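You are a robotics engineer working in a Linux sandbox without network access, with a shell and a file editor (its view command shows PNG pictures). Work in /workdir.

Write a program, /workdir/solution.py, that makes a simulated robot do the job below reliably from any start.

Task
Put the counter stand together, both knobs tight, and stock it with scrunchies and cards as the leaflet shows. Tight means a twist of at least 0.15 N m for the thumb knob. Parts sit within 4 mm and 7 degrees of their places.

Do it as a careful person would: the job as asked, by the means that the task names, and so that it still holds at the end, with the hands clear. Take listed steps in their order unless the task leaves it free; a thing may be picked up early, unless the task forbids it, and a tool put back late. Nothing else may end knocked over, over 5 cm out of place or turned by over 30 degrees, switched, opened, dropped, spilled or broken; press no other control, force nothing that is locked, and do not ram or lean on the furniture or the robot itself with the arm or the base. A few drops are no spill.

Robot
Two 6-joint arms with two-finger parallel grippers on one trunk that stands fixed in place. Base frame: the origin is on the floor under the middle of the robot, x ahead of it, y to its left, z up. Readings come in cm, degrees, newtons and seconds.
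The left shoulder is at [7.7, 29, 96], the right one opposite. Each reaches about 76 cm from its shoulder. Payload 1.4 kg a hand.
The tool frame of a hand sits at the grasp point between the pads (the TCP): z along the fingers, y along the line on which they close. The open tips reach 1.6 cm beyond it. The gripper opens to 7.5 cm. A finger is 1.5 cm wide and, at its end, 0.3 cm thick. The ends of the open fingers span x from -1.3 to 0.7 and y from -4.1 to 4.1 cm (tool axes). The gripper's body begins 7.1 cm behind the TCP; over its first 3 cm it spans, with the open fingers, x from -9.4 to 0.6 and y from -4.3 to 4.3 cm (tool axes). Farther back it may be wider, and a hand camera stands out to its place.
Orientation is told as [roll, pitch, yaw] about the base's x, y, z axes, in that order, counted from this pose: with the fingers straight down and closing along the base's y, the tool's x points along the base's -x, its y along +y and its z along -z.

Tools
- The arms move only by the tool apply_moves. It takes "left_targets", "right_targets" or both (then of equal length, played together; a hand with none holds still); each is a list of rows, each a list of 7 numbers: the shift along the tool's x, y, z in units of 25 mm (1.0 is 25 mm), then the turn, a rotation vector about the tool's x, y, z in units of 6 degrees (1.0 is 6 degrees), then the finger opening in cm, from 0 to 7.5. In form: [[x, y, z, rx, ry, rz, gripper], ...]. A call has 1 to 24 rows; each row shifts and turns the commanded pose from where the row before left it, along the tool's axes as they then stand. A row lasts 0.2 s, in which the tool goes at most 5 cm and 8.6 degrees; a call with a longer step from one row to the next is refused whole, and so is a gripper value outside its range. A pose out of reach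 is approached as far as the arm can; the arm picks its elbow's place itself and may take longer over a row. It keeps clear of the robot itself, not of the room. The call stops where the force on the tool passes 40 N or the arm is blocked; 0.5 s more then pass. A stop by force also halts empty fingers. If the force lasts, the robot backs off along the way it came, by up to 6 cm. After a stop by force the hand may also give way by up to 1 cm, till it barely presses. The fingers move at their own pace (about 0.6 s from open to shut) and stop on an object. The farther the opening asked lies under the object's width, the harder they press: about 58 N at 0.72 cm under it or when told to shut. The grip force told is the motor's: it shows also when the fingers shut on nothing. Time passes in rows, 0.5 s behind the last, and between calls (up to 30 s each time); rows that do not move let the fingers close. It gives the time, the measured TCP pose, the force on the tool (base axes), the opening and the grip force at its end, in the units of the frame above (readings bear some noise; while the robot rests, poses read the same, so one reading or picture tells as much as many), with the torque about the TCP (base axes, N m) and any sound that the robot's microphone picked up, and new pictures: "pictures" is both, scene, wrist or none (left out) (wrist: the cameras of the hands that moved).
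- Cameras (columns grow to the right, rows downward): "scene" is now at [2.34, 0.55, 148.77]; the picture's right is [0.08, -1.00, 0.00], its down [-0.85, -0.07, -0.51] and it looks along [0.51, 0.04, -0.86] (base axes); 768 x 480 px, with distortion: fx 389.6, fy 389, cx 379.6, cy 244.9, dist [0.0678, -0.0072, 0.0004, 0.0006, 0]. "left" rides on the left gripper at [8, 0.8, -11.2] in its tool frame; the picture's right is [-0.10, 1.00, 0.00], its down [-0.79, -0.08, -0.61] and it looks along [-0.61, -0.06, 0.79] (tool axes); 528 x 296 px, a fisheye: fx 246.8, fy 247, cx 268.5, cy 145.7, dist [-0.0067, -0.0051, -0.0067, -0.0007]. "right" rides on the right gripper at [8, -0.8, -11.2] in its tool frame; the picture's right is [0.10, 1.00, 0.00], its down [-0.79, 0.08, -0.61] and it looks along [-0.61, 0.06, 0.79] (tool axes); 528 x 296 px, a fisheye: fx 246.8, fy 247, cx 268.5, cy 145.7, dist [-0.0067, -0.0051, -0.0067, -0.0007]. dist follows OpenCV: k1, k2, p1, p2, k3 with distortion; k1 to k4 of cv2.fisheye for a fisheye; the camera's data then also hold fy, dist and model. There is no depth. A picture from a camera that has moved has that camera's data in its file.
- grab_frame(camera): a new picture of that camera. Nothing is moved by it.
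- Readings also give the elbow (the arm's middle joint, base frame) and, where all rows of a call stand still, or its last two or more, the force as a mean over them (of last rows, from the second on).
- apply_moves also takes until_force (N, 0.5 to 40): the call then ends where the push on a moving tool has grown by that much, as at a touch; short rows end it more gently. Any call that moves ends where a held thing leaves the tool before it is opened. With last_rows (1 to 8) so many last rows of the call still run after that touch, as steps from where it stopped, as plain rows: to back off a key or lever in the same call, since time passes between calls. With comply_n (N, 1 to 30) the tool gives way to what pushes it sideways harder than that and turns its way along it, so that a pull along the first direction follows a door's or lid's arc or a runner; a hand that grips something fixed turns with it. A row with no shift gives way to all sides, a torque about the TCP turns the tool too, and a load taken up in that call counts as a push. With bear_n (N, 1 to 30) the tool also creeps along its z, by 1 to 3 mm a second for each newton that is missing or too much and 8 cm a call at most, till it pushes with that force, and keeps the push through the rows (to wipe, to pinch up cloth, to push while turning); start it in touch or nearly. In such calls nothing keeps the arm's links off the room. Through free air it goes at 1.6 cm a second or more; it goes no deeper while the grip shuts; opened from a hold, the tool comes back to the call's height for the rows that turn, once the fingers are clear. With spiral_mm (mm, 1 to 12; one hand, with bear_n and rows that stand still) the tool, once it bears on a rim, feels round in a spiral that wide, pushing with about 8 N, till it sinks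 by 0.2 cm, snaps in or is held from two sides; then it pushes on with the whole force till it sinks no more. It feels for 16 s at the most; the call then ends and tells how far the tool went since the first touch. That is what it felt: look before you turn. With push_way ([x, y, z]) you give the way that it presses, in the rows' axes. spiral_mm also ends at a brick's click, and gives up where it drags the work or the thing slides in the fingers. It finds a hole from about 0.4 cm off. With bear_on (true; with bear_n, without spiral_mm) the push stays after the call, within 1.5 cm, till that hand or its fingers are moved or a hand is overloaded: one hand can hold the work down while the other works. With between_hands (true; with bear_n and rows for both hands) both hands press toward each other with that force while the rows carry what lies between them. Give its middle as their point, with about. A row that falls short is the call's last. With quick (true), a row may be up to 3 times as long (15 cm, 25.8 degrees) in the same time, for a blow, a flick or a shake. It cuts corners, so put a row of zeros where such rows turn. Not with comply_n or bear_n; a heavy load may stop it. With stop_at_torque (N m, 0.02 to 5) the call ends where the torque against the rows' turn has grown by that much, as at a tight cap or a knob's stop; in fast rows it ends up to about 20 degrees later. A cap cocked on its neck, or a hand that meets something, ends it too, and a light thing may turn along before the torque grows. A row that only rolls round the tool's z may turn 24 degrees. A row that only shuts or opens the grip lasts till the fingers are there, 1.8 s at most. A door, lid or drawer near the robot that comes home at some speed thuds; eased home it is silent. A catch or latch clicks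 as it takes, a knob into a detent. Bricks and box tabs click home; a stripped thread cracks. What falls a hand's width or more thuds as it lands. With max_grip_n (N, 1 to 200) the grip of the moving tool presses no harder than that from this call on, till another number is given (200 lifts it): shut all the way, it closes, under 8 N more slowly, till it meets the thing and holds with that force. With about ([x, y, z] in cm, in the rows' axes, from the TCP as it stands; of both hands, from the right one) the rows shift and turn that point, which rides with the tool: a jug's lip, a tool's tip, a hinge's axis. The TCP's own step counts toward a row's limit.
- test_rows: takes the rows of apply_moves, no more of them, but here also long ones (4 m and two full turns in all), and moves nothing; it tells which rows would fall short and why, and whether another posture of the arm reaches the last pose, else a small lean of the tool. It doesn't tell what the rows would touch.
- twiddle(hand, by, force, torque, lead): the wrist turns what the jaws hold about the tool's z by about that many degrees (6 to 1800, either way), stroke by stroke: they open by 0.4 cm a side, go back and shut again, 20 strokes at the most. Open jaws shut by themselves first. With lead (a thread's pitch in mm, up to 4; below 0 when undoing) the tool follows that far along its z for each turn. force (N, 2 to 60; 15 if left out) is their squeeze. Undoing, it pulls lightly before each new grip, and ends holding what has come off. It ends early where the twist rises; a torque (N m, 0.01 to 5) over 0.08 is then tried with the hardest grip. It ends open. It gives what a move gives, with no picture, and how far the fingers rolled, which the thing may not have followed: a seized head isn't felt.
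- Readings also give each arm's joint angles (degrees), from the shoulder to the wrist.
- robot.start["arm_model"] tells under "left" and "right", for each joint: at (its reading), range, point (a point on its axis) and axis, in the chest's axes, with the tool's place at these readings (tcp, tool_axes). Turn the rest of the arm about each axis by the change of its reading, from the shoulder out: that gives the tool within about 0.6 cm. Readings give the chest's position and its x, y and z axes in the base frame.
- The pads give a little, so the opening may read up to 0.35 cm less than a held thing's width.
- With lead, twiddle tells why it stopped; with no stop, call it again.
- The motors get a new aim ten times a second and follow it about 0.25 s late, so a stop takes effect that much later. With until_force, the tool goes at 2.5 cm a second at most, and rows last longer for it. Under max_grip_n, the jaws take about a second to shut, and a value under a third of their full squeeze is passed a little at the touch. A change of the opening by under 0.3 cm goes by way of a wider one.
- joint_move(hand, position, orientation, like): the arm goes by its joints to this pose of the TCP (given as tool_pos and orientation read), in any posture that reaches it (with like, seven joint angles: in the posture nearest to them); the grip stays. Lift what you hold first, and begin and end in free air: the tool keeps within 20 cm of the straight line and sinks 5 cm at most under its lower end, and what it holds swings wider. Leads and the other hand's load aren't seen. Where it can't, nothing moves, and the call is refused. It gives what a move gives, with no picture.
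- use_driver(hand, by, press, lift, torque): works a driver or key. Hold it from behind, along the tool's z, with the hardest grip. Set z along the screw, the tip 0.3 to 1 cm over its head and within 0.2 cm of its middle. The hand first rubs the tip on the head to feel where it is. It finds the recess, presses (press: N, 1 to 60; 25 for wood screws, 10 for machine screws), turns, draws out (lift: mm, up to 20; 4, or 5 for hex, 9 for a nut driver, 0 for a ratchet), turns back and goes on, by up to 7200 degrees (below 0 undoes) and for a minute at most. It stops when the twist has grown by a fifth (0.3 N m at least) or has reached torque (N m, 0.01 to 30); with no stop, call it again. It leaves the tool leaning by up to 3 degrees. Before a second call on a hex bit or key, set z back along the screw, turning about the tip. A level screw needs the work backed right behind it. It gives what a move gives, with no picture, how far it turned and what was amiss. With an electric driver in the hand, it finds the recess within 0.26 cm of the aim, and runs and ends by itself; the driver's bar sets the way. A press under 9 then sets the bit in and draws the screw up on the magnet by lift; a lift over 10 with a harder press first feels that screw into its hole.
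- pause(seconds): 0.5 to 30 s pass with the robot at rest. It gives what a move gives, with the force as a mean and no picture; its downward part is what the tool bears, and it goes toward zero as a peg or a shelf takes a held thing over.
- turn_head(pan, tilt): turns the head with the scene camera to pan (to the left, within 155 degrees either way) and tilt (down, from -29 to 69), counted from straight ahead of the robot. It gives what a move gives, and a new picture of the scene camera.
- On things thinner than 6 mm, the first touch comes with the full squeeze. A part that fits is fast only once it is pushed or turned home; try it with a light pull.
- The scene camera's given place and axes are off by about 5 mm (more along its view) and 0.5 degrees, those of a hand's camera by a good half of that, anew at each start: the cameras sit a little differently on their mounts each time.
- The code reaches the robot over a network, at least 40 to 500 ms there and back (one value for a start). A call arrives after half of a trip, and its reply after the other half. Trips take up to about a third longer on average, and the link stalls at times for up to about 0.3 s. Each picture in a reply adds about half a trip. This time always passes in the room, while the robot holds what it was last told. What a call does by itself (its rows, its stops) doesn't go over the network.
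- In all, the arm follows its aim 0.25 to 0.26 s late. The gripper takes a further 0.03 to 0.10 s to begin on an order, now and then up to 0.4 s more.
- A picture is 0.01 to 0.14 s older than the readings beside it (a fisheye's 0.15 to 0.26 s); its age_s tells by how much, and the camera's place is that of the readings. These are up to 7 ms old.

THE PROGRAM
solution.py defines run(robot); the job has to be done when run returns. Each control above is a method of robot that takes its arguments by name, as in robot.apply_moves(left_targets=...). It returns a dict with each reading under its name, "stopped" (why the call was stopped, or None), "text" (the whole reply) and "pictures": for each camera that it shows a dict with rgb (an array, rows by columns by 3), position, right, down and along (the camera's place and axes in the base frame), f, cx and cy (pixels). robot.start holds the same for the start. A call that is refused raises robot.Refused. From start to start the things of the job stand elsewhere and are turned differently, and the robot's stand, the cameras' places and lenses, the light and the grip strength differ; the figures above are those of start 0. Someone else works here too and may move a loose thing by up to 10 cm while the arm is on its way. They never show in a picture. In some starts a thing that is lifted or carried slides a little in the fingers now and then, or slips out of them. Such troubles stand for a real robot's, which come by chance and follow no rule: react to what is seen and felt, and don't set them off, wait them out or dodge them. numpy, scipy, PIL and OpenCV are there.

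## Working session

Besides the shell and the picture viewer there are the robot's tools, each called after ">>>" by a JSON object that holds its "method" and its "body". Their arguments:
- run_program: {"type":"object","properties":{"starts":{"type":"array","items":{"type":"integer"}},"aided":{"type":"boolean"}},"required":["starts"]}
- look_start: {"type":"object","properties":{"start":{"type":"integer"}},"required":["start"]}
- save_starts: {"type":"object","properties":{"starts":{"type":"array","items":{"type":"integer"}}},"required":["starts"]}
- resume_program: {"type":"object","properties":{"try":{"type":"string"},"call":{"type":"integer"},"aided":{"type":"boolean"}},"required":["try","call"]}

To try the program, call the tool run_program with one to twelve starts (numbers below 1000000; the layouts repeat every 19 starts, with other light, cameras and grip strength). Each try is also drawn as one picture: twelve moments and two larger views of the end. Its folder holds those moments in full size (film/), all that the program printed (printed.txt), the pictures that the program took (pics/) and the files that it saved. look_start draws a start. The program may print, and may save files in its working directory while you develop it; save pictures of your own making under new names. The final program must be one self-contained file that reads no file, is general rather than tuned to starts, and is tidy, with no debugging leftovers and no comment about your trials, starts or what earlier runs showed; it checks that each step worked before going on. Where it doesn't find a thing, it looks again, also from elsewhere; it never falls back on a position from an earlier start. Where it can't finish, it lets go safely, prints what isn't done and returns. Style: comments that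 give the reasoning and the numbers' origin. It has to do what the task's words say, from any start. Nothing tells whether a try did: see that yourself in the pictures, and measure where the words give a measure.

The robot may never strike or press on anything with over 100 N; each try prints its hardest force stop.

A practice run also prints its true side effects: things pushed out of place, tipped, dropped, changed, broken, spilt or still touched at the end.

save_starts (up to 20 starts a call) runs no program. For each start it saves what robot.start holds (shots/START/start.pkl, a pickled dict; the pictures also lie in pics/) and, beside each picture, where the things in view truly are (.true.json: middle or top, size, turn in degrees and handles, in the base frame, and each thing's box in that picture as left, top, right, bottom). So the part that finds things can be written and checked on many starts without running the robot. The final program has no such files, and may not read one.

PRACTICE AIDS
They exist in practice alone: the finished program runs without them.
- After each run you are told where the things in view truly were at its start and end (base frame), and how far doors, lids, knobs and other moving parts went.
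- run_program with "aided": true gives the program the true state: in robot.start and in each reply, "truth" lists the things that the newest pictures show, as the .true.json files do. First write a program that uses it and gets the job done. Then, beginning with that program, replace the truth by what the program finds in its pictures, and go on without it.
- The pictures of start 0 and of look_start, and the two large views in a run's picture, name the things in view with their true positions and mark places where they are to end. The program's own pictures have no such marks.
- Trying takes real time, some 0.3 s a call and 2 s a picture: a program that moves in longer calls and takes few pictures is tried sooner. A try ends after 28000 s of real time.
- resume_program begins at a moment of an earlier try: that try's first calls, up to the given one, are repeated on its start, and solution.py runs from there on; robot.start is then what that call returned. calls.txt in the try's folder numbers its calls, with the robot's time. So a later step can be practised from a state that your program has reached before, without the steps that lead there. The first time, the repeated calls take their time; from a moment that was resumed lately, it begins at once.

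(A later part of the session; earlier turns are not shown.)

```bash
cd /workdir/dev; ls -la; wc -l p*.py; cat t_held.py; cat build.py
```

```text
total 69472
drwxr-xr-x 2 agent agent     4096 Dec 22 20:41 .
drwxr-xr-x 8 agent agent     4096 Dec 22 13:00 ..
-rwxr-xr-x 1 agent agent      243 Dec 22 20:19 D
-rwxr-xr-x 1 agent agent      117 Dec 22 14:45 E
-rw-r--r-- 1 agent agent     1552 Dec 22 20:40 a_.py
-rw-r--r-- 1 agent agent     4091 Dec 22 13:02 ba.py
-rw-r--r-- 1 agent agent 34637567 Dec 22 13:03 ba1.0.pkl
-rw-r--r-- 1 agent agent 34637567 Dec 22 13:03 ba2.2.pkl
-rw-r--r-- 1 agent agent   986395 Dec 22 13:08 ba4.pkl
-rwxr-xr-x 1 agent agent      931 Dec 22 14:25 build.py
-rw-r--r-- 1 agent agent   472138 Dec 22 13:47 cal13.pkl
-rw-r--r-- 1 agent agent      384 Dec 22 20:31 calls.py
-rw-r--r-- 1 agent agent      754 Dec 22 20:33 cand.py
-rw-r--r-- 1 agent agent     1761 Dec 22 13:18 e1.py
-rw-r--r-- 1 agent agent      953 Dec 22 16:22 e10.py
-rw-r--r-- 1 agent agent     1064 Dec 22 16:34 e11.py
-rw-r--r-- 1 agent agent      943 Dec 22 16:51 e12.py
-rw-r--r-- 1 agent agent     1753 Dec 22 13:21 e2.py
-rw-r--r-- 1 agent agent     1162 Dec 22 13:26 e3.py
-rw-r--r-- 1 agent agent     1769 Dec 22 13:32 e4.py
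-rw-r--r-- 1 agent agent      985 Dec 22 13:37 e5.py
-rw-r--r-- 1 agent agent      804 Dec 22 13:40 e6.py
-rw-r--r-- 1 agent agent      934 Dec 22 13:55 e7.py
-rw-r--r-- 1 agent agent     1252 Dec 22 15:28 e8.py
-rw-r--r-- 1 agent agent     1296 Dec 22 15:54 e9.py
-rw-r--r-- 1 agent agent      992 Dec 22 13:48 ed.py
-rwxr-xr-x 1 agent agent     1053 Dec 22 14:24 fr.py
-rw-r--r-- 1 agent agent      816 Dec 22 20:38 heads.py
-rw-r--r-- 1 agent agent      632 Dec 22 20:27 knobs.py
-rw-r--r-- 1 agent agent     4888 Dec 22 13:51 lab.py
-rw-r--r-- 1 agent agent    93313 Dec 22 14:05 layouts.pkl
-rw-r--r-- 1 agent agent     1375 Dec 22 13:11 old_parts.py
-rw-r--r-- 1 agent agent     1956 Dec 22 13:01 p10_geom.py
-rw-r--r-- 1 agent agent    19306 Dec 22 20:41 p20_vision.py
-rw-r--r-- 1 agent agent     4015 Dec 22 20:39 p30_parts.py
-rw-r--r-- 1 agent agent    12964 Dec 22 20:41 p40_world.py
-rw-r--r-- 1 agent agent    23009 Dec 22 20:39 p50_arm.py
-rw-r--r-- 1 agent agent     9766 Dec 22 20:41 p60_rig.py
-rw-r--r-- 1 agent agent    13446 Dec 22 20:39 p70_hands.py
-rw-r--r-- 1 agent agent    36333 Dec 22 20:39 p80_job.py
-rw-r--r-- 1 agent agent     3182 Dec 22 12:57 probe_base.py
-rw-r--r-- 1 agent agent      873 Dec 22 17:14 s1.py
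-rw-r--r-- 1 agent agent      675 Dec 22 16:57 s2.py
-rw-r--r-- 1 agent agent      960 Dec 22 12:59 sheet.py
-rwxr-xr-x 1 agent agent     2436 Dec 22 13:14 show.py
-rw-r--r-- 1 agent agent     2103 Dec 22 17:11 sim.py
-rw-r--r-- 1 agent agent     2698 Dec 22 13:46 t_cal.py
-rw-r--r-- 1 agent agent     2959 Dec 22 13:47 t_cal2.py
-rw-r--r-- 1 agent agent      283 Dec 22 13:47 t_cal3.py
-rw-r--r-- 1 agent agent     1663 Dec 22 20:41 t_held.py
-rw-r--r-- 1 agent agent      852 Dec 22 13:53 t_survey.py
-rw-r--r-- 1 agent agent     4883 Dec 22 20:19 tail_dev.py
    81 p10_geom.py
   368 p20_vision.py
    85 p30_parts.py
   255 p40_world.py
   415 p50_arm.py
   182 p60_rig.py
   221 p70_hands.py
   674 p80_job.py
    65 probe_base.py
  2346 total
from lab import *
from multiprocessing import Pool
def one(run):
    L,obs=load(run); cks=sorted(int(f.split('ck')[-1][:-4]) for f in glob.glob(f'/workdir/runs/{run}/ck*')); out=[]; cnt=0; T=0; lastc=None
    for b in obs:
        n=b['n']
        if b['cam']=='scene' or n<cks[0] or b['name'] in('fingers','wood plinth','wood rack'): continue
        o=[e[3] for e in L if e[0]<n and isinstance(e[3],dict) and 'left_tool_pos' in e[3]][-1]
        side=[s for s in('left','right') if o[s+'_grip_force']>3]
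        c=max(c for c in cks if c<n)
        if not side: continue
        if c!=lastc: k=ck(run,c); lastc=c; kind=next(p for p in k.places if not p.done) if any(not p.done for p in k.places) else None
        if kind is None or b['name']!=f'{kind.colour} {kind.kind}' or b is not [x for x in obs if x['n']==n][-1]: continue
        for a in k.arms: a.note(o)
        t=[t for t in k.things if str(t)==b['name'] and t.state in('loose','held')]
        if not t: continue
        t=t[0]; t.state='held'; v=View(pic(run,n)); v.camera=getattr(k,b['cam']).camera; arm=getattr(k,side[0])
        t.attach(arm.tool,inv(arm.at)@v.camera.at@inv(b['view'])@b['at'],spread(.05,.5)); t.loosen(t.jolt(.1,2)); l=t.local
        t0=time.time(); f=k.observe(v,t); T+=time.time()-t0; cnt+=1; d=twist_to(l,t.local)
        if norm(d[:3])>.3 or not f.good: out.append(f"{n}{b['cam'][0]}:{t.kind[:4]} {b['match']:.2f}>{f.match:.2f} {norm(d[:3]):.1f}")
    return run[-2:],cnt,round(T/max(cnt,1),2),'; '.join(out)
if __name__=='__main__':
    with Pool(2) as p:
        for o in p.map(one,[d.split('/')[-1] for d in sorted(glob.glob('/workdir/runs/'+sys.argv[1]))]): print(*o)
#!/usr/bin/env python3
"""build.py final | dev [exp.py] [015.2:315 ...]"""
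import sys,glob,base64,zlib,pickle
src=''.join(open(f).read().rstrip('\n')+'\n\n\n' for f in sorted(glob.glob('/workdir/dev/p[0-9][0-9]_*.py'))).rstrip('\n')+'\n'
a=sys.argv[1:]
if a[0]!='final':
    src+=open('/workdir/dev/tail_dev.py').read(); R=[]
    for x in a[1:]:
        if x.endswith('.py'): src+=open('/workdir/dev/'+x).read(); continue
        run,n=x.split(':'); d='/workdir/runs/'+run.replace('.','_start')
        o=[e[3] for e in pickle.load(open(d+'/log.pkl','rb'))[0] if e[0]<=int(n) and isinstance(e[3],dict) and 'left_tool_pos' in e[3]][-1]
        R.append((list(o['left_tool_pos'])+list(o['right_tool_pos']),int(n),base64.b64encode(zlib.compress(open(f'{d}/ck{n}.pkl','rb').read()))))
    if R: src+=f"\nRESUME={R!r}\n"
compile(src,'solution.py','exec')
open('/workdir/solution.py','w').write(src); print(len(src.split('\n')),'lines')
```

```bash
cd /workdir/dev; cat p80_job.py | head -520
```

```text
# ---------------------------------------------------------------- the job

KNOB_REACH = 44.0  # cm from an arm's base, fingers straight down at the height of the knobs
WORK_SPOT = (39, 2)
PATIENCE = 5  # setbacks at one step before it is given up
TIGHT = 0.26  # N m: the task's 0.15, and twice the scatter of the readings on top


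def whorl(step, count):
    """Offsets about `step` apart that fill a disc from its middle out, as a sunflower's seeds do."""
    return [step * np.sqrt(i) * np.array([np.cos(2.4 * i), np.sin(2.4 * i)]) for i in range(count)]


class Place:
    """Where a part belongs: a pose on another part."""

    def __init__(self, name, kind, colour, base, local):
        self.name, self.kind, self.colour, self.base, self.local = name, kind, colour, base, local
        self.thing, self.seat, self.finished = None, local, False

    @property
    def at(self):
        return self.base.at @ self.local

    def takes(self, thing):
        return (thing.kind, thing.colour) == (self.kind, self.colour)

    @property
    def filled(self):
        return self.thing is not None and self.thing.state == "home"

    @property
    def done(self):
        """A knob has to be tightened too, and a card squared."""
        return self.filled and (self.finished or self.kind not in ("knob", "card"))


class Job(Hands):
    def __init__(self, robot):
        super().__init__(robot)
        self.rail, = self.all("rail")
        self.rack_stood = None
        sides, floor = {1: "left", -1: "right"}, PLINTH_TOP - SOCKET_DEPTH

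        def pair(kind, colours, base, socket, height):
            return [Place(f"{sides[side]} {colour} {kind}", kind, colour, base, shift(socket[0], side * socket[1], height))
                    for side, colour in zip(sides, colours)]

        # in the order of the leaflet
        self.places = pair("post", ["wood"] * 2, self.plinth, ROUND_SOCKET, floor)
        self.places += pair("upright", ["white"] * 2, self.plinth, SQUARE_SOCKET, floor)
        for layer, colours in enumerate(zip(STACKS[1], STACKS[-1])):
            self.places += pair("scrunchie", colours, self.plinth, ROUND_SOCKET, PLINTH_TOP + 1.4 * layer)
        self.places.append(Place("rail", "rail", "white", self.plinth, RAIL_SEAT))
        self.places += pair("knob", ["pink"] * 2, self.rail, (0, SQUARE_SOCKET[1]), RAIL_TOP)
        self.places.append(Place("header", "header", "pink", self.rail, shift(z=SLOT_FLOOR)))
        self.places += [Place(f"{colour} card", "card", colour, self.rail, shift(-4, HOOKS[colour], HOOK_HEIGHT - CARD_HOLE - CARD_PLAY))
                        for colour in ("orange", "green", "red", "blue")]

    def begin(self):
        for arm in self.arms:
            self.park(arm)
        self.survey(self.turn_head(0, 55))
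        for arm in self.arms:
            self.calibrate(arm)
            self.park(arm)
        self.survey(self.view())

    def bring(self, place, back, short=np.eye(4)):
        """Fetches a part for a place. Returns the arm, the part, and its seat in the base's axes."""
        things = [thing for thing in self.things if place.takes(thing) and thing.state in ("loose", "held")]
        if not things:
            raise Trouble(f"no part found for the {place.name}")
        arm, spin = self.fetch(things, place.at @ short, back)
        for each in self.places:
            each.thing = None if each.thing is arm.load else each.thing
        place.thing, place.seat, place.finished, arm.way_out = arm.load, place.local @ spin, False, back
        return arm, arm.load, place.seat

    def plug(self, place):
        """Puts a post or an upright into its socket, which has only tenths of a millimetre to spare.

        The peg comes down leaning, so that its low edge dips into the socket from some
        millimetres off. It slides till that edge meets the wall, and is stood up from there.
        """
        arm, peg, seat = self.bring(place, (SOCKET_DEPTH + 1.5) * EZ)
        mouth, radius = seat @ shift(z=SOCKET_DEPTH), 0.8 if peg.round else 1.13
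        lean = 16 if peg.round else 14

        def leaning(way, lean, inset, up, sway=0.0):
            return (self.plinth.at @ mouth @ turn(EZ, way) @ shift(radius - inset, 0, up) @ turn(EY, lean)
                    @ turn(EX, sway) @ shift(-radius) @ turn(EZ, -way) @ inv(peg.local))

        def ease(way):
            joints = arm.joints_for(np.array([leaning(way, lean, inset, up) for inset in (0, 0.5) for up in (-0.5, 2)]))
            leeway = arm.leeway(joints).min()
            return leeway if leeway < 0 else min(leeway / 10, arm.clearance(joints, self.solids([peg]), 2).min())

        def depth():
            return -(inv(self.plinth.at @ mouth) @ peg.at)[2, 3]

        way = max(range(45, 405, 30 if peg.round else 90), key=ease)
        along, across, _ = (self.plinth.at @ mouth @ turn(EZ, way))[:3, :3].T
        arm.line(leaning(way, lean, 0.5, 1.2))
        eyes = [arm] + self.watch(self.other(arm), put(self.plinth.at @ mouth, [(0, 0, 0.3), (0, 0, 2)]), arm.camera)
        for _ in range(4):
            peg.loosen(peg.jolt(0.2, 3))
            self.look(eyes, self.plinth, peg)
            arm.line(leaning(way, lean, 0.5, 0.8))
            self.look(eyes, self.plinth, peg)
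            foot = peg.local[:3, 3]
            arm.home_in(leaning(way, lean, 0.5, 0.3), about=foot, within=0.12)
            arm.line(leaning(way, lean, 0.5, -0.5), 0.2)
            arm.press([leaning(way, lean, 0.5 * (1 - i / 7), -0.25) for i in range(8)],
                      [min(i / 2, 2) * along + shake * across - 3.5 * EZ
                       for i, shake in enumerate((0, 0, 1, -1, 1, -1, 0.5, 0))], foot)
            arm.press([leaning(way, lean - (lean + 2) * i / 11, 0, -0.3, 1.5 * np.sin(i * np.pi / 2)) for i in range(12)],
                      1.5 * along - 4.5 * EZ, foot)
            dbg('stood', depth())
            for force in (5, 6, 7):
                arm.press([leaning(60 * i, 2 * (i < 11), 0, -depth() - 0.5) for i in range(12)], -force * EZ, foot)
                dbg('wiggled', depth())
                if depth() > SOCKET_DEPTH - 0.2:
                    break
            arm.press([arm.at] * 3, 0 * EZ)
            self.plinth.loosen(self.plinth.jolt(0.2, 0.5))
            peg.loosen(peg.jolt(0.2, 2))
            self.look(eyes, self.plinth, peg)
            dbg('seen', depth(), rel(peg, self.plinth.at @ seat))
            if depth() > SOCKET_DEPTH - 0.5:
                hook('plugged', self, arm, peg, eyes, seat)
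                self.release(arm, self.plinth, -3 * arm.at[:3, 2] + EZ)
                peg.attach(self.plinth, seat, spread(0.03, 0.5))  # let go, it stands straight on its flat foot
                return
            arm.line(shift(z=depth() + 1.2) @ arm.at, 0.6)
        raise Trouble(f"the {place.name} does not go in")

    def handles(self, arm, peg, track, tilt, swing):
        """Tool poses that hold a peg while the plinth follows a track. A post may turn in the fingers."""
        pegs = track @ peg.local
        if not peg.round:
            return pegs @ pads((0, 0, 9), swing, tilt, 0.8)
        points = (pegs @ shift(z=5))[:, :3, 3]
        return np.array([pads(point, heading(point - arm.linkage.base[:3, 3]) + swing, tilt, 0.8) for point in points])

    def knob_reach(self, at):
        """How far the harder knob is from its arm's base, with the plinth at a pose."""
        return max(norm((put(at, (SQUARE_SOCKET[0], arm.sign * SQUARE_SOCKET[1], 0)) - arm.linkage.base[:3, 3])[:2])
                   for arm in self.arms)

    def find_track(self):
        """Poses that lead the plinth to the work spot, past the rack and over few loose things."""
        loose = [thing for thing in self.things[2:] if thing.state == "loose" and not thing.parent]
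        firm = self.solids(loose + [thing for thing in self.things if self.plinth in (thing, thing.parent)])
        skins = [put(thing.at, thing.skin) * (1, 1, 0) + (0, 0, TABLE + 1) for thing in loose]
        start = np.r_[self.plinth.at[:2, 3], heading(self.plinth.at[:, 0])]
        rim = self.plinth.skin[self.plinth.skin[:, 2] < 1] + EZ
        least = min(firm.gap(put(self.plinth.at, rim)).min() - 0.2, 2)
        legs = {}

        def leg(a, b):
            if (a, b) not in legs:
                count = int(max(norm(np.subtract(a, b)[:2]) / 0.8, abs(a[2] - b[2]) / 2.5)) + 1
                track = np.array([shift(x, y, TABLE) @ turn(EZ, yaw) for x, y, yaw in np.linspace(a, b, count + 1)[1:]])
                swept = sum((self.plinth.shape.bulk(at) for at in track[::-3]), Shape())
                clear = firm.gap(np.concatenate([put(at, rim) for at in track[::-2]])).min() > least
                legs[a, b] = track, swept, {thing for thing, skin in zip(loose, skins) if clear and swept.gap(skin).min() < 2}, clear
            return legs[a, b]

        options = []
        reversed_ = abs(start[2]) > 45
        for goal in itertools.product((36, 38, 40), range(-4, 9, 2)):
            if self.knob_reach(shift(*goal)) > KNOB_REACH - 1.5:
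                continue
            pivots = itertools.product((43, 46), range(-9, 16, 3)) if reversed_ else [goal, (start[0], goal[1]), (goal[0], start[1])]
            for pivot, yaw in itertools.product(pivots, (-360, 0, 360)):
                if abs(yaw - start[2]) < 200:
                    stops = [tuple(start), (*pivot, start[2]), (*pivot, yaw), (*goal, yaw)]
                    tracks, swept, hit, clear = zip(*map(leg, stops, stops[1:]))
                    if all(clear):
                        track, hit = np.concatenate(tracks), set().union(*hit)
                        cost = norm(np.subtract(goal, WORK_SPOT)) + 4 * len(hit) + 0.1 * len(track)
                        options.append((cost, track, sum(swept, Shape()), [thing for thing in loose if thing in hit]))
        if not options:
            raise Trouble("no room to draw the plinth near")
        return min(options, key=lambda option: option[0])[1:]

    def holds(self, arm, pegs, track):
        """The best ways for an arm to hold one of some pegs: (poses that it lasts, ease, joints, how)."""
        stand = [thing for thing in self.things if self.plinth in (thing, thing.parent)]
        room, options = self.solids(stand), []
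        for peg in pegs:
            rest = sum((thing.shape.bulk(inv(self.plinth.at) @ thing.at) for thing in stand if thing is not peg), Shape())
            styles = (range(-10, 61, 10), range(-60, 61, 20)) if peg.round else (range(40, 71, 10), range(0, 360, 90))
            for tilt, swing in itertools.product(*styles):
                tools = self.handles(arm, peg, track, tilt, swing)
                joints = arm.joints_for(np.array([tools, tools @ shift(z=-4)]))
                fine = (arm.leeway(joints).min(0) > 2).cumprod().astype(bool)
                if fine.any():
                    points, radii = arm.balls(joints[0, fine], 3.6)
                    gaps = rest.gap(np.concatenate([put(inv(at), some) for at, some in zip(track, points)]))
                    gaps = (gaps.reshape(-1, len(radii)) - radii).min(1)
                    fine[fine] = np.minimum(gaps, arm.clearance(joints[0, fine], room, 3.6)) > 1
                ease = -abs(tilt - 25) - (abs(swing) if peg.round else 100)
                options.append((fine.cumprod().sum(), ease, joints[0], (arm, peg, tilt, swing)))
        return sorted(options, key=lambda option: option[:2])[-20:]

    def haul(self, track):
        """Slides the plinth along a track, a hand on a peg at either end, as far as one hold allows."""
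        ends = [[place.thing for place in self.places[side:4:2]] for side in (0, 1)]
        options = []
        for order in (ends, ends[::-1]):
            for a, b in itertools.product(*(self.holds(arm, pegs, track) for arm, pegs in zip(self.arms, order))):
                count = min(a[0], b[0])
                count = count and (self.left.apart(a[2][:count], b[2][:count]) > 5).cumprod().sum()
                options.append((count, a[1] + b[1], (a[3], b[3])))
        count, _, grips = max(options, key=lambda option: option[0] + option[1] / 20 + 10 * (option[0] == len(track)))
        dbg('haul', count, len(track), [(h[1].kind, h[2:]) for h in grips])
        if count < min(len(track), 3):
            raise Trouble("the hands cannot take the plinth by its pegs")
        for arm, peg, *style in grips:
            tool = self.handles(arm, peg, self.plinth.at[None], *style)[0]
            self.close_in(arm, peg, inv(peg.at) @ tool, 3.6, -tool[:3, 2], right_of_way=arm is self.left)
        for arm, peg, *_ in grips:
            arm.grip(0, max_grip_n=8)  # lightly, so that the pegs can turn between the pads
            if abs(arm.width - 1.6) > 0.6:
                raise self.lose(peg, "is not in its socket")
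        self.move({arm: arm.steps(arm.leading(arm.reach(self.handles(arm, peg, track[:count], *style))))
                   for arm, peg, *style in grips})
        lag = sum(norm((self.handles(arm, peg, track[:count], *style) - arm.at)[:, :3, 3]) for arm, peg, *style in grips)
        at = track[lag.argmin()]
        dbg('hauled', lag.argmin(), lag.min(), at[:2, 3], heading(at[:, 0]))
        self.plinth.attach(None, at, self.plinth.sliding(at, 0.7, 2))
        for arm in self.arms:
            arm.press([arm.at] * 2, 0 * EZ)
            arm.grip(3.6)
        for arm in self.arms:
            arm.line(arm.at @ shift(z=-4))
        if not self.look(self.arms, self.plinth):
            raise self.lose(self.plinth, "did not follow the hands")
        dbg('seen', self.plinth.at[:2, 3], heading(self.plinth.at[:, 0]), tr('plinth'), tr('post'))

    def outlook(self, thing, spots, end):
        """The prospects of some spots for a thing, once the plinth is at the end of its track."""
        leftmost = thing is max(self.all(thing.kind), key=lambda each: each.centre[1])
        place = [place for place in self.places if place.takes(thing)][0 if leftmost else -1]
        now, self.plinth.local = self.plinth.local, end
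        goal, handy = place.at, True
        if thing.kind == "knob":  # it has to lie on its own side, where the hand is clear of the hooks
            goal = end @ RAIL_SEAT @ place.local
            handy = [(inv(end) @ at)[1, 3] * np.sign(place.local[1, 3]) > 18 for at in spots]
        prospects = self.prospects(thing, spots, self.ways_home(thing, goal), handy)
        self.plinth.local = now
        return prospects

    def draw_near(self):
        """The knobs are turned from straight above, which the arms can do only close to the robot."""
        for round_ in range(20):
            if self.knob_reach(self.plinth.at) < KNOB_REACH and abs(heading(self.plinth.at[:, 0])) < 6:
                return
            track, swept, to_move = self.find_track()
            if round_ < 8:  # later the stand is between the arms, so each knob goes to its own side now
                to_move += [knob for knob in self.all("knob", "loose") if self.outlook(knob, [knob.at], track[-1])[0] == np.inf]
            if to_move:
                spots = self.spots(to_move[0], swept)
                self.set_aside(to_move[0], spots, np.minimum(self.outlook(to_move[0], spots, track[-1]), 50))
            else:
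                self.haul(track)
        raise Trouble("the plinth does not come near")

    def thread(self, place):
        """Lowers a scrunchie over its post, down onto the stack."""
        post = min(self.all("post"), key=lambda post: norm(post.centre - place.at[:3, 3]))
        above = post.local[2, 3] + POST_LENGTH - place.local[2, 3]
        arm, ring, seat = self.bring(place, (above + 2) * EZ)
        ring.loosen(ring.jolt(0.2, 3))
        self.look([arm], post, ring)
        arm.home_in(shift(z=above + 0.6) @ self.plinth.at @ seat @ inv(ring.local), within=0.15)
        self.look([arm], post, ring)
        dbg('ring', rel(ring, self.plinth.at @ seat), arm.width)
        arm.line(shift(z=0.2) @ self.plinth.at @ seat @ inv(ring.local), 0.5)
        dbg('down', rel(ring, self.plinth.at @ seat), arm.width)
        self.release(arm, self.plinth, 4 * EZ)
        ring.attach(self.plinth, seat, ring.sliding(seat, 0.2, 1, 0.1, 2))
        self.plinth.loosen(self.plinth.jolt(0.1, 0.3))
        if self.look([arm], ring) is False:
            raise self.lose(ring, "is not on its post")
        dbg('left', rel(ring, self.plinth.at @ seat))

    def lay(self, place):
        """Lays the rail over both studs, which have half a millimetre to spare in its holes.

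        Rubbing about would find nothing, for the loose uprights sway along. So it pecks.
        """
        arm, rail, seat = self.bring(place, (STUD + 1.5) * EZ)
        holes = [(0, side * SQUARE_SOCKET[1], 0) for side in (1, -1)]
        uprights = [each for each in self.places if each.kind == "upright"]

        def over(up, aside=(0, 0)):
            return self.plinth.at @ seat @ shift(*aside, up) @ inv(rail.local)

        def height(sway):
            """Looks how far the rail's higher end is above its seat."""
            for each in uprights:
                each.thing.attach(self.plinth, each.local, spread(0.02, sway))
            self.plinth.loosen(self.plinth.sliding(self.plinth.at, 0.05, 0.2, 0.05, 0.2))
            rail.loosen(rail.jolt(0.05, 2))
            self.look(eyes, rail)
            dbg('rail', rel(rail, self.plinth.at @ seat), tr('rail'))
            return put(inv(self.plinth.at @ seat) @ rail.at, holes)[:, 2].max()

        far = max(uprights, key=lambda each: norm(each.at[:3, 3] - arm.linkage.base[:3, 3]))
        stud = put(far.at, [(0, 0, UPRIGHT_LENGTH - 1), (0, 0, STUD_TIP + 2)])
        eyes = [arm] + self.watch(self.other(arm), stud, arm.camera)
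        for aside in whorl(0.05, 12):
            arm.line(over(STUD + 0.8), 0.3)
            height(0.1)
            if arm.peck(over(STUD, aside), put(rail.local, holes), 0.9) and height(2) < STUD - 0.3:
                arm.line(over(-0.3), 0.2)
                for force in (2, 3, 4):
                    arm.press([over(-0.1, 0.2 * way) for way in ring(1, count=8)[:, :2]], -force * EZ, rail.local[:3, 3])
                    arm.press([over(0)] * 3, 0 * EZ)
                    if height(2) < 0.5:
                        self.release(arm, self.plinth)
                        rail.attach(self.plinth, seat, spread(0.15, 1))
                        if height(1) > 0.3:
                            raise self.lose(rail, "is not down on the uprights")
                        return
        raise Trouble("the rail does not go over the studs")

    def sway(self, cm):
        """Allows for the rail having swayed on the uprights, which have play in their sockets."""
        self.rail.loosen(spread((cm, cm, 0.02), 0.3))
        for upright in self.all("upright"):
            upright.loosen(spread(0, cm / UPRIGHT_LENGTH / DEG))

    def stroke(self, arm, place, grip):
        """The headings, 7 degrees apart, of the longest clockwise turn that an arm can give a knob."""
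        yaws = np.arange(360, -360, -7)
        tools = np.array([[place.at @ shift(z=up) @ turn(EZ, yaw) @ grip for yaw in yaws] for up in (0, 2.1)])
        fine = arm.leeway(arm.joints_for(tools)).min(0) > 3
        return max(np.split(yaws, np.flatnonzero(~fine)), key=len)[1:]

    def start_knob(self, place):
        """Sets a knob on its stud, turns it under a light push, and tries with a pull whether the thread has it."""
        proud = STUD - RAIL_TOP
        arm, knob, _ = self.bring(place, (proud + 1.5) * EZ)
        yaws = self.stroke(arm, place, inv(knob.local))
        dbg('stroke', arm.side, len(yaws), arm.hold.cost)
        self.park(self.other(arm))

        def over(up, yaw=yaws[0]):
            return place.at @ shift(z=proud + up) @ turn(EZ, yaw) @ inv(knob.local)

        def look():
            knob.loosen(knob.jolt(0.05, 2))
            self.sway(0.15)
            self.look([arm], knob)
            dbg('knob', (inv(place.at) @ knob.at)[:3, 3])

        def comes_along(yaw):
            """Lifts the knob 0.6 cm off the stud's tip, and looks whether that end of the rail has come up too."""
            arm.line(over(0.6, yaw), 0.15)
            rise = 0.25 * np.array([0, 0, 1, 1 / place.local[1, 3], 0, 0])
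            doubt = np.outer(rise, rise) + spread((0.2, 0.2, 0.05), 0.6)
            fit = Fit(self.view(arm), self.rail.shape, self.rail.at, doubt, self.cover(self.rail))
            dbg('knob', (inv(fit.at @ place.local) @ knob.at)[:3, 3], 'pulled', (inv(place.at) @ knob.at)[2, 3], fit.match)
            return (inv(fit.at @ place.local) @ knob.at)[2, 3] < proud + 0.2

        look()
        arm.travel(over(1.3))
        arm.line(over(0.6), 0.3)
        for attempt in range(4):
            if not attempt or not comes_along(yaws[0]):
                look()
                arm.peck(over(0), knob.local[:3, 3], 0.5, (0,))
            arm.press([over(-0.3, yaw) for yaw in yaws], -3 * EZ, knob.local[:3, 3], led=True)
            look()
            if comes_along(yaws[-1]):
                arm.press([over(up, yaws[-1]) for up in (0.3, 0, -0.3, -0.3)], -2 * EZ, knob.local[:3, 3], led=True)
                arm.press([arm.at] * 2, 0 * EZ)
                self.release(arm, self.rail, 2 * EZ)
                knob.attach(self.rail, place.local @ shift(z=0.5), spread(0.05, 0.5))
                return
            arm.follow(arm.reach(np.array([over(0.3, yaw) for yaw in yaws[::-1]])))
        raise Trouble(f"the {place.name} does not take the thread")

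    def screw(self, place):
        """Turns a knob down, stroke by stroke, till it is tight.

        That takes six turns, and then the twist grows by 0.0075 N m a degree. The joints'
        friction reads as a twist too, so what counts is the rise over the free turns.
        """
        if not place.filled:
            self.start_knob(place)
        knob, grip = place.thing, pads((0, 0, 1.65), 0, 14, 0.8)
        arm = max(self.arms, key=lambda arm: len(self.stroke(arm, place, grip)))
        yaws = self.stroke(arm, place, grip)
        self.park(self.other(arm))
        self.sway(0.2)
        self.close_in(arm, knob, inv(knob.local) @ place.local @ turn(EZ, yaws[0]) @ grip, 4.0, 0.6 * EZ)
        tools = np.array([place.at @ turn(EZ, yaw) @ grip for yaw in yaws])
        felt, twist = [0.08], 0.0
        for _ in range(10 * 360 // np.ptp(yaws)):
            arm.grip(0, max_grip_n=200)
            if abs(arm.width - 2.45) > 0.4:
                raise self.lose(knob, "is not on its stud")
            done = 1
            while done < len(tools) and twist < TIGHT:
                count = 3 if twist < 0.1 else 1
                arm.press(tools[done:done + count], -1.5 * EZ, led=True)
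                felt.append(arm.twist())
                done, twist = done + count, felt[-1] - min(np.median(felt), 0.15)
            dbg('felt', np.array(felt[-8:]), twist_to(tools[min(done, len(tools)) - 1], arm.at)[:3])
            arm.press([arm.at] * 2, 0 * EZ)
            arm.grip(4.0)
            if twist >= TIGHT:
                place.finished = True
                knob.attach(self.rail, place.local, spread(0.03, 0.3))
                arm.line(arm.at @ shift(z=-2.5))
                return
            arm.take_aim()
            arm.follow(arm.reach(tools[::-1]))
        raise Trouble(f"the {place.name} does not get tight")

    def slide_rack(self, end):
        """Slides the rack to a pose by the foot of a card, which is pushed down so that it stays in its slot."""
        twist, arm = twist_to(self.rack.at, end), self.nearest(self.rack)
        track = between(self.rack.at, end, int(max(norm(twist[:3]) / 0.3, norm(twist[3:]) / (1.5 * DEG))) + 2)
        options = []
        for card, tilt in itertools.product(self.all("card", "loose"), (25, 35, 45)):
            grip = pads((0, 0, 2.6), 0, tilt, 0.7)
            joints = arm.joints_for(track @ card.local @ grip)
            if card.parent and arm.clearance(joints[:1], self.solids([card]), 6)[0] > 0.1:
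                options.append((min(arm.leeway(joints).min(), 10) - tilt / 100, card, grip))
        if not options:
            raise Trouble("the rack cannot be moved")
        _, card, grip = max(options, key=lambda option: option[0])
        self.close_in(arm, card, grip, 6.0, -(card.at @ grip)[:3, 2])
        arm.grip(0, max_grip_n=30)
        tools = track @ card.local @ grip
        arm.press(tools, 3 * unit(np.gradient(tools[:, :3, 3], axis=0)) - 3.5 * EZ, led=True)
        dbg('slid', card, twist[:2], twist[5] / DEG, (arm.at - tools[-1])[:3, 3], arm.force)
        arm.press([arm.at] * 2, -EZ)
        at = arm.at @ inv(card.local @ grip)
        at = shift(*at[:2, 3], TABLE) @ turn(EZ, heading(at[:, 0]))
        self.rack.attach(None, at, self.rack.sliding(at, 0.6, 3))
        arm.grip(6.0)
        arm.line(arm.at @ shift(z=-4))
        if not self.look([arm], self.rack):
            raise self.lose(self.rack, "did not follow the hand")
        dbg('rack', rel(self.rack, end), tr('card'))

    def present_header(self, header, onward):
        """The nearest pose of the rack at which the fingers can take the header flat between them."""
        arm, rack = self.nearest(self.rack), self.rack
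        obstacles = self.solids([thing for thing in self.things if rack in (thing, thing.parent)])
        least = min(obstacles.gap(put(rack.at, rack.skin)).min() - 0.1, 2)
        grips = np.array([grip.at for grip, cost in zip(GRIPS["header"], onward[self.arms.index(arm)]) if cost < np.inf])
        moves = itertools.product(range(-20, 5), range(-8, 9), range(-60, 21, 4))
        for x, y, yaw in sorted(moves, key=lambda move: norm(np.multiply(move, (1, 1, 0.25)))) if len(grips) else ():
            end = shift(x, y) @ rack.at @ turn(EZ, yaw)
            # The soft arm may leave the rack a little short of where it is sent.
            short = shift(x=1) @ end @ turn(EZ, 3) @ header.local
            if (arm.leeway(arm.joints_for(np.array([short @ grips, shift(z=4) @ short @ grips]))).min(0).max() > 3
                    and self.table.gap(put(end, rack.skin)).max() < -1
                    and min(obstacles.gap(put(at, rack.skin)).min() for at in between(rack.at, end, 6)) > least):
                return end
        raise Trouble("the header is out of reach")

    def return_rack(self):
        for _ in range(3 * (self.rack_stood is not None)):
            off = twist_to(self.rack_stood, self.rack.at)
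            if norm(off[:3]) > 2 or norm(off[3:]) > 10 * DEG:
                self.slide_rack(self.rack_stood)
        self.rack_stood = None

    def crown(self, place):
        """Stands the header in the rail's slot: one corner first, along to the slot's end, and then level."""
        header, = self.all("header")
        onward = self.ways(header, place.at, 2.5 * EZ)
        for _ in range(3):
            if header.parent is self.rack and (self.ways(header, header.at, 4 * EZ) + onward).min() == np.inf:
                self.rack_stood = self.rack.at if self.rack_stood is None else self.rack_stood
                self.slide_rack(self.present_header(header, onward))
        checkpoint(self, 'presented')
        arm, header, seat = self.bring(place, 2.5 * EZ)
        depth, corner = RIDGE_TOP - SLOT_FLOOR, np.array([0, -7 * arm.sign, 0])

        def dipped(slant, inset, up):
            return (place.at @ pose(corner + (0, inset * arm.sign, depth + up)) @ turn(EX, slant * arm.sign)
                    @ pose(-corner) @ inv(header.local))

        def heights():
            """Looks how far the two lower corners are from the slot's floor."""
            header.loosen(header.jolt(0.1, 2))
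            self.sway(0.1)
            if self.look(eyes, header) is False and not arm.load:
                raise self.lose(header, "has not stayed in its slot")
            dbg('header', rel(header, place.at), tr('header'), tr('rail'))
            return norm(put(inv(place.at) @ header.at, [corner, -corner])[:, ::2])

        arm.line(dipped(6, 0.8, 1.2))
        slot = put(place.at, [(0, -4, 0), (0, 4, 0), (0, 0, 4)])
        eyes = [arm] + (self.watch(self.other(arm), slot, arm.camera) or [None])
        for _ in range(4):
            heights()
            arm.line(dipped(6, 0.8, 0.8), 0.3)
            heights()
            if arm.peck(dipped(6, 0.8, 0), put(header.local, corner), 0.7, np.array([0, 1, -1, 2, -2, 3, -3]) * 0.08):
                # A light push keeps the corner on the slot's floor, however the joints stray.
                way = [(6, inset) for inset in np.linspace(0.8, -0.15, 7)] + [(slant, -0.15) for slant in range(5, -1, -1)]
                arm.press([dipped(*step, -depth) for step in way + [(0, 0)] * 2], -2 * EZ, led=True)
                arm.press([arm.at] * 2, -0.5 * EZ)
                if heights().max() < 0.45:
                    self.release(arm, self.rail, -3 * arm.at[:3, 2])
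                    header.attach(self.rail, seat, spread(0.1, 2))
                    if heights().max() > 0.45:
                        raise self.lose(header, "is not down in its slot")
                    return
```

```bash
cd /workdir/dev; sed -n 520,680p p80_job.py; cat tail_dev.py
```

```text
                    return
            arm.line(dipped(6, 0.8, 1.2), 0.3)
        raise Trouble("the header does not go into its slot")

    def hook_on(self, place, short):
        """Threads a card onto its hook from the front, and lets it down `short` cm before its place."""
        run, inward = place.local[0, 3] - HOOK_TIP, place.at[:3, 0]
        arm, card, seat = self.bring(place, (short - run - 2) * inward, shift(x=-short))

        def before(out, up=CARD_PLAY):
            return place.at @ shift(-out, 0, up) @ inv(card.local)

        def hole():
            """Looks where the card's hole is, from the hook's tip."""
            card.loosen(card.jolt(0.1, 3))
            self.sway(0.1)
            self.look([arm], card)
            dbg('card', rel(card, place.at))
            return put(inv(place.at) @ card.at, CARD_HOLE * EZ) - (-run, 0, CARD_HOLE + CARD_PLAY)

        for _ in range(4):
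            hole()
            arm.line(before(run + 1), 0.5)
            hole()
            arm.take_aim()
            arm.home_in(before(run + 0.3), -inward, about=put(card.local, CARD_HOLE * EZ))
            arm.line(before(short), 0.3)
            on, *off = hole()
            if on > 0.8 and norm(off) < 0.55:
                arm.line(before(short, 0.1), 0.3)
                self.release(arm, self.rail, -2.5 * inward)
                card.attach(self.rail, seat @ shift(x=-short), spread(0.2, (3, 3, 8)))
                return
            arm.line(before(run + 1.5), 0.3)
        raise Trouble(f"the {place.name} does not go onto its hook")

    def hang(self, place):
        """Hangs a card near the tip of its hook, clear of its neighbours, and pushes it on to its place.

        A card keeps any twist that it gets on a hook. The push with two fingertips squares it.
        """
        if not place.filled:
            self.hook_on(place, 1.2)
        card = place.thing
        tips = [shift(-0.1, 0, CARD_HOLE) @ tool_axes(0, tilt) @ shift(0.7, 0, -1.55) for tilt in (38, 46, 55)]
        tips, arm = max(itertools.product(tips, self.arms[::-1]),
                        key=lambda pair: min(pair[1].leeway(pair[1].joints_for(place.at @ pair[0])), 4))
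        for _ in range(3):
            if norm((arm.at - place.at @ tips)[:3, 3]) > 6:
                arm.travel(place.at @ shift(x=-4) @ tips)
            if not self.look([arm], card):
                raise self.lose(card, "is not on its hook")
            dbg('hangs', rel(card, place.at), [t for t in tr('hang') if abs(t[0][1] - card.at[1, 3]) < 2.5])
            out, *_, twisted = twist_to(place.at, card.at)
            if out > -0.3 and abs(twisted) < 3.5 * DEG:
                place.finished = True
                return
            arm.opening = 3.0
            arm.line(place.at @ shift(x=out - 1.5) @ tips, 0.5)
            arm.line(place.at @ shift(x=max(0, out + 0.15)) @ tips, 0.1)
            card.attach(self.rail, place.local @ shift(x=(inv(place.at) @ arm.at @ inv(tips))[0, 3]), spread(0.2, (3, 3, 8)))
            arm.line(place.at @ shift(x=-1) @ tips, 0.15)
            arm.opening = 6.0
            arm.line(place.at @ shift(x=-3) @ tips)
        raise Trouble(f"the {place.name} does not hang square")

    def locate(self, view, thing):
        """A part that was lost on its way may have dropped into its place."""
        for place in self.places:
            if place.thing is thing:
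                thing.attach(place.base, place.seat, spread((1.0 if thing.kind == "card" else 0.15, 0.15, 0.15), 2))
                if self.belief.observe(view, thing, thing.shape, self.cover(thing), thing.rough).good:
                    thing.state, thing.fallen = "home", False
                    return
        super().locate(view, thing)

    def recover(self):
        """Clears the view and finds every part again, looking from elsewhere for those that are lost."""
        dropped = [thing for thing in self.things if thing.state == "lost" and thing.fallen]
        for arm in self.arms:
            arm.back_out()
        for arm in self.arms:
            self.park(arm)
        self.survey(self.view())
        for arm, x, y in itertools.product(self.arms, (40, 52), (12, 35)):
            if not arm.load and any(thing.state == "lost" for thing in self.things):
                arm.travel(shift(x - 10, y * arm.sign, 104) @ tool_axes((y - 35) * arm.sign, x - 10), WIDE)
                self.survey(self.view(arm))
        for thing in dropped:
            if thing.state == "loose":  # it may lean on something, which only two views can tell
                eyes = self.watch(self.nearest(thing), [thing.centre], self.head)
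                thing.loosen(thing.sliding(thing.at, 1, 3, 1, 8))
                self.look(eyes + [None], thing)
                dbg('fallen', thing, thing.centre, thing.at[2, :3], tr(thing.kind))

    def inspect(self):
        """A last look at the whole stand, for a part that has left its place and lies elsewhere."""
        self.recover()
        view = self.view()
        for thing in self.things:
            if thing.state == "home":
                fit = self.observe(view, thing)
                dbg('inspect', thing, fit.match, fit.due, fit.good)
                if fit.due > 5 and not fit.good and Plan(view, self.cover(None), self.table).find(thing):
                    raise self.lose(thing, "has left its place")

    def advance(self, place):
        if place.kind in ("scrunchie", "rail"):
            self.draw_near()
        if place.kind == "card":
            self.return_rack()
        {"post": self.plug, "upright": self.plug, "scrunchie": self.thread, "rail": self.lay,
         "knob": self.screw, "header": self.crown, "card": self.hang}[place.kind](place)

    def work(self):
        """Fills the places in order. After a setback it looks round and starts that step over."""
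        setbacks, upset = [], any(thing.state == "lost" for thing in self.things)
        while True:
            place = next((place for place in self.places if not place.done), None)
            if setbacks.count(place) == PATIENCE:
                return
            try:
                if upset:
                    upset = False
                    self.recover()
                elif place:
                    checkpoint(self, place.name)
                    self.advance(place)
                else:
                    return self.inspect()
            except (Trouble, self.robot.Refused) as trouble:
                dbg('TROUBLE', trouble)
                setbacks.append(place)
                upset = True

    def leave(self):
        """Sets down what the hands still hold, takes them away, and tells what is left to do."""
        for arm in self.arms:
            try:
                arm.back_out()
                if arm.load:
                    self.put_down(arm, self.spots(arm.load))
                self.park(arm)
            except (Trouble, self.robot.Refused) as trouble:
                print(f"The {arm.side} hand is not clear: {trouble}.")
        undone = [place.name for place in self.places if not place.done]
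        print(f"Not done: {', '.join(undone)}." if undone else "The stand is built and stocked.")


def run(robot):
    job = Job(robot)
    job.begin()
    job.work()
    checkpoint(job, 'end')
    job.leave()

# ================= DEV HARNESS (not part of the final file)
import pickle, io, time, traceback, os, sys
np.set_printoptions(precision=2, suppress=True, linewidth=200)
DEV = dict(log=[], obs=[], n=0, t=0.0, out=[], truth={}, dir='.')
def _slim(o):
    o = dict(o)
    if 'pictures' in o: o['pictures'] = {c: {k: v for k, v in p.items() if k != 'rgb'} for c, p in o['pictures'].items()}
    return o
def dbg(*a):
    s = f"[{DEV['n']} {DEV['t']:.0f}s] " + ' '.join(str(round(float(x), 2) if isinstance(x, (float, np.floating)) else x) for x in a)
    if DEV['dir']:
        with open('debug.txt', 'a') as f: f.write(s + '\n')
    else: print(s)
class Rec:
    def __init__(s, robot):
        s.r = robot; s.Refused = robot.Refused; s.start = robot.start; DEV['log'].append((DEV['n'], 'start', {}, _slim(robot.start)))
        DEV['truth'] = robot.start.get('truth')
    def __getattr__(s, n):
        def f(**k):
            try: o = getattr(s.r, n)(**k)
            except s.Refused as e:
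                DEV['log'].append((DEV['n'], n, k, str(e))); dbg('REFUSED', n, str(e)[:300]); raise
            DEV['n'] += 1; DEV['t'] = o.get('t', DEV['t'])
            DEV['log'].append((DEV['n'], n, k, _slim(o)))
            if 'truth' in o: DEV['truth'] = o['truth']
            extra = [l for l in o['text'].split('\n') if not l.startswith(('t:', 'left_', 'right_', 'chest', 'head pan', 'left joints', 'right joints', 'stops so far')) and l.strip()]
            if extra and n not in ('grab_frame', 'turn_head'): dbg('  >', n, ' | '.join(extra)[:600])
            return o
        return f
class _P(pickle.Pickler):
    def persistent_id(s, o):
        if isinstance(o, Rec): return 'robot'
        if isinstance(o, type) and o.__module__ == Rig.__module__ and globals().get(o.__name__) is o: return o.__name__
def checkpoint(rig, label=''):
    if DEV['dir']:
        with open(f"ck{DEV['n']}.pkl", 'wb') as f: _P(f).dump(rig)
    dbg('CHECKPOINT', label)
def restore(fn, robot):
    class U(pickle.Unpickler):
        def persistent_load(s, i): return robot if i == 'robot' else globals()[i]
    return U(open(fn, 'rb') if isinstance(fn, str) else io.BytesIO(fn)).load()
_obs = Filter.observe
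def _observe(self, view, node, shape, cover, *a, **k):
    g = inv(view.camera.at) @ node.at
    fit = _obs(self, view, node, shape, cover, *a, **k)
    px = lambda at: Outline(view, shape, at, fit.cover).pixels.astype(np.float32)
    DEV['obs'].append(dict(n=view.n, cam=view.cam, name=str(node) if isinstance(node, Thing) else 'fingers', guess=px(view.at @ g),
                           fit=px(view.at @ g @ inv(fit.guess) @ fit.at), match=fit.match, due=fit.due, surprise=fit.surprise, good=fit.good,
                           at=node.at, view=view.at, away=twist_to(fit.guess, fit.at)))
    return fit
Filter.observe = _observe
_vi = View.__init__
def _vinit(self, picture):
    _vi(self, picture); self.n = DEV['n']
    self.cam = ([c for c, p in DEV['log'][-1][3].get('pictures', {}).items() if list(p['position']) == list(picture['position'])] + ['?'])[0] if DEV['log'] else '?'
View.__init__ = _vinit
_run = globals().get('run')
def run(robot):
    t0 = time.process_time()
    if 'RESUME' in globals():
        here = list(robot.start.get('left_tool_pos', [0] * 3)) + list(robot.start.get('right_tool_pos', [0] * 3))
        _, DEV['n'], blob = min(RESUME, key=lambda e: norm(np.subtract(e[0], here)))
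    r = Rec(robot)
    try:
        if 'RESUME' in globals():
            import base64, zlib
            job = restore(zlib.decompress(base64.b64decode(blob)), r)
            for t in job.things:
                new = Thing(Filter(), t.kind, t.colour)
                for k, v in vars(new).items():
                    if k in ('shape', 'skin', 'rests', 'middle') or k not in vars(t): setattr(t, k, v)
            hook('restored', job)
            if 'experiment' in globals(): experiment(job)
            else: job.work(); checkpoint(job, 'end'); job.leave()
        elif 'experiment' in globals(): experiment((globals().get('Job') or Rig)(r))
        else: _run(r)
    except Exception:
        dbg(traceback.format_exc()); print(traceback.format_exc()[-500:])
    finally:
        dbg('cpu', time.process_time() - t0)
        if DEV['dir']: pickle.dump((DEV['log'], DEV['obs']), open('log.pkl', 'wb'))
def rel(thing,goal):
    t=twist_to(goal,thing.at); return np.r_[t[:3],t[3:]/DEG]
def tr(name):
    return [(t['centre'],t['foot_top_z'],t['yaw']) for t in DEV['truth'] or [] if name in t['name']]
def hook(name,*a):
    if 'on_'+name in globals(): globals()['on_'+name](*a)
Arm.stale=np.inf
Job.rack_stood=None
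def on_restored(job):
    for p in job.places:
        if 'finished' not in vars(p): p.finished=vars(p).get('fast',False) and p.kind=='knob'; p.seat=p.thing.local if p.thing else p.local
    for a in job.arms:
        if 'way_out' not in vars(a): a.way_out=None
```

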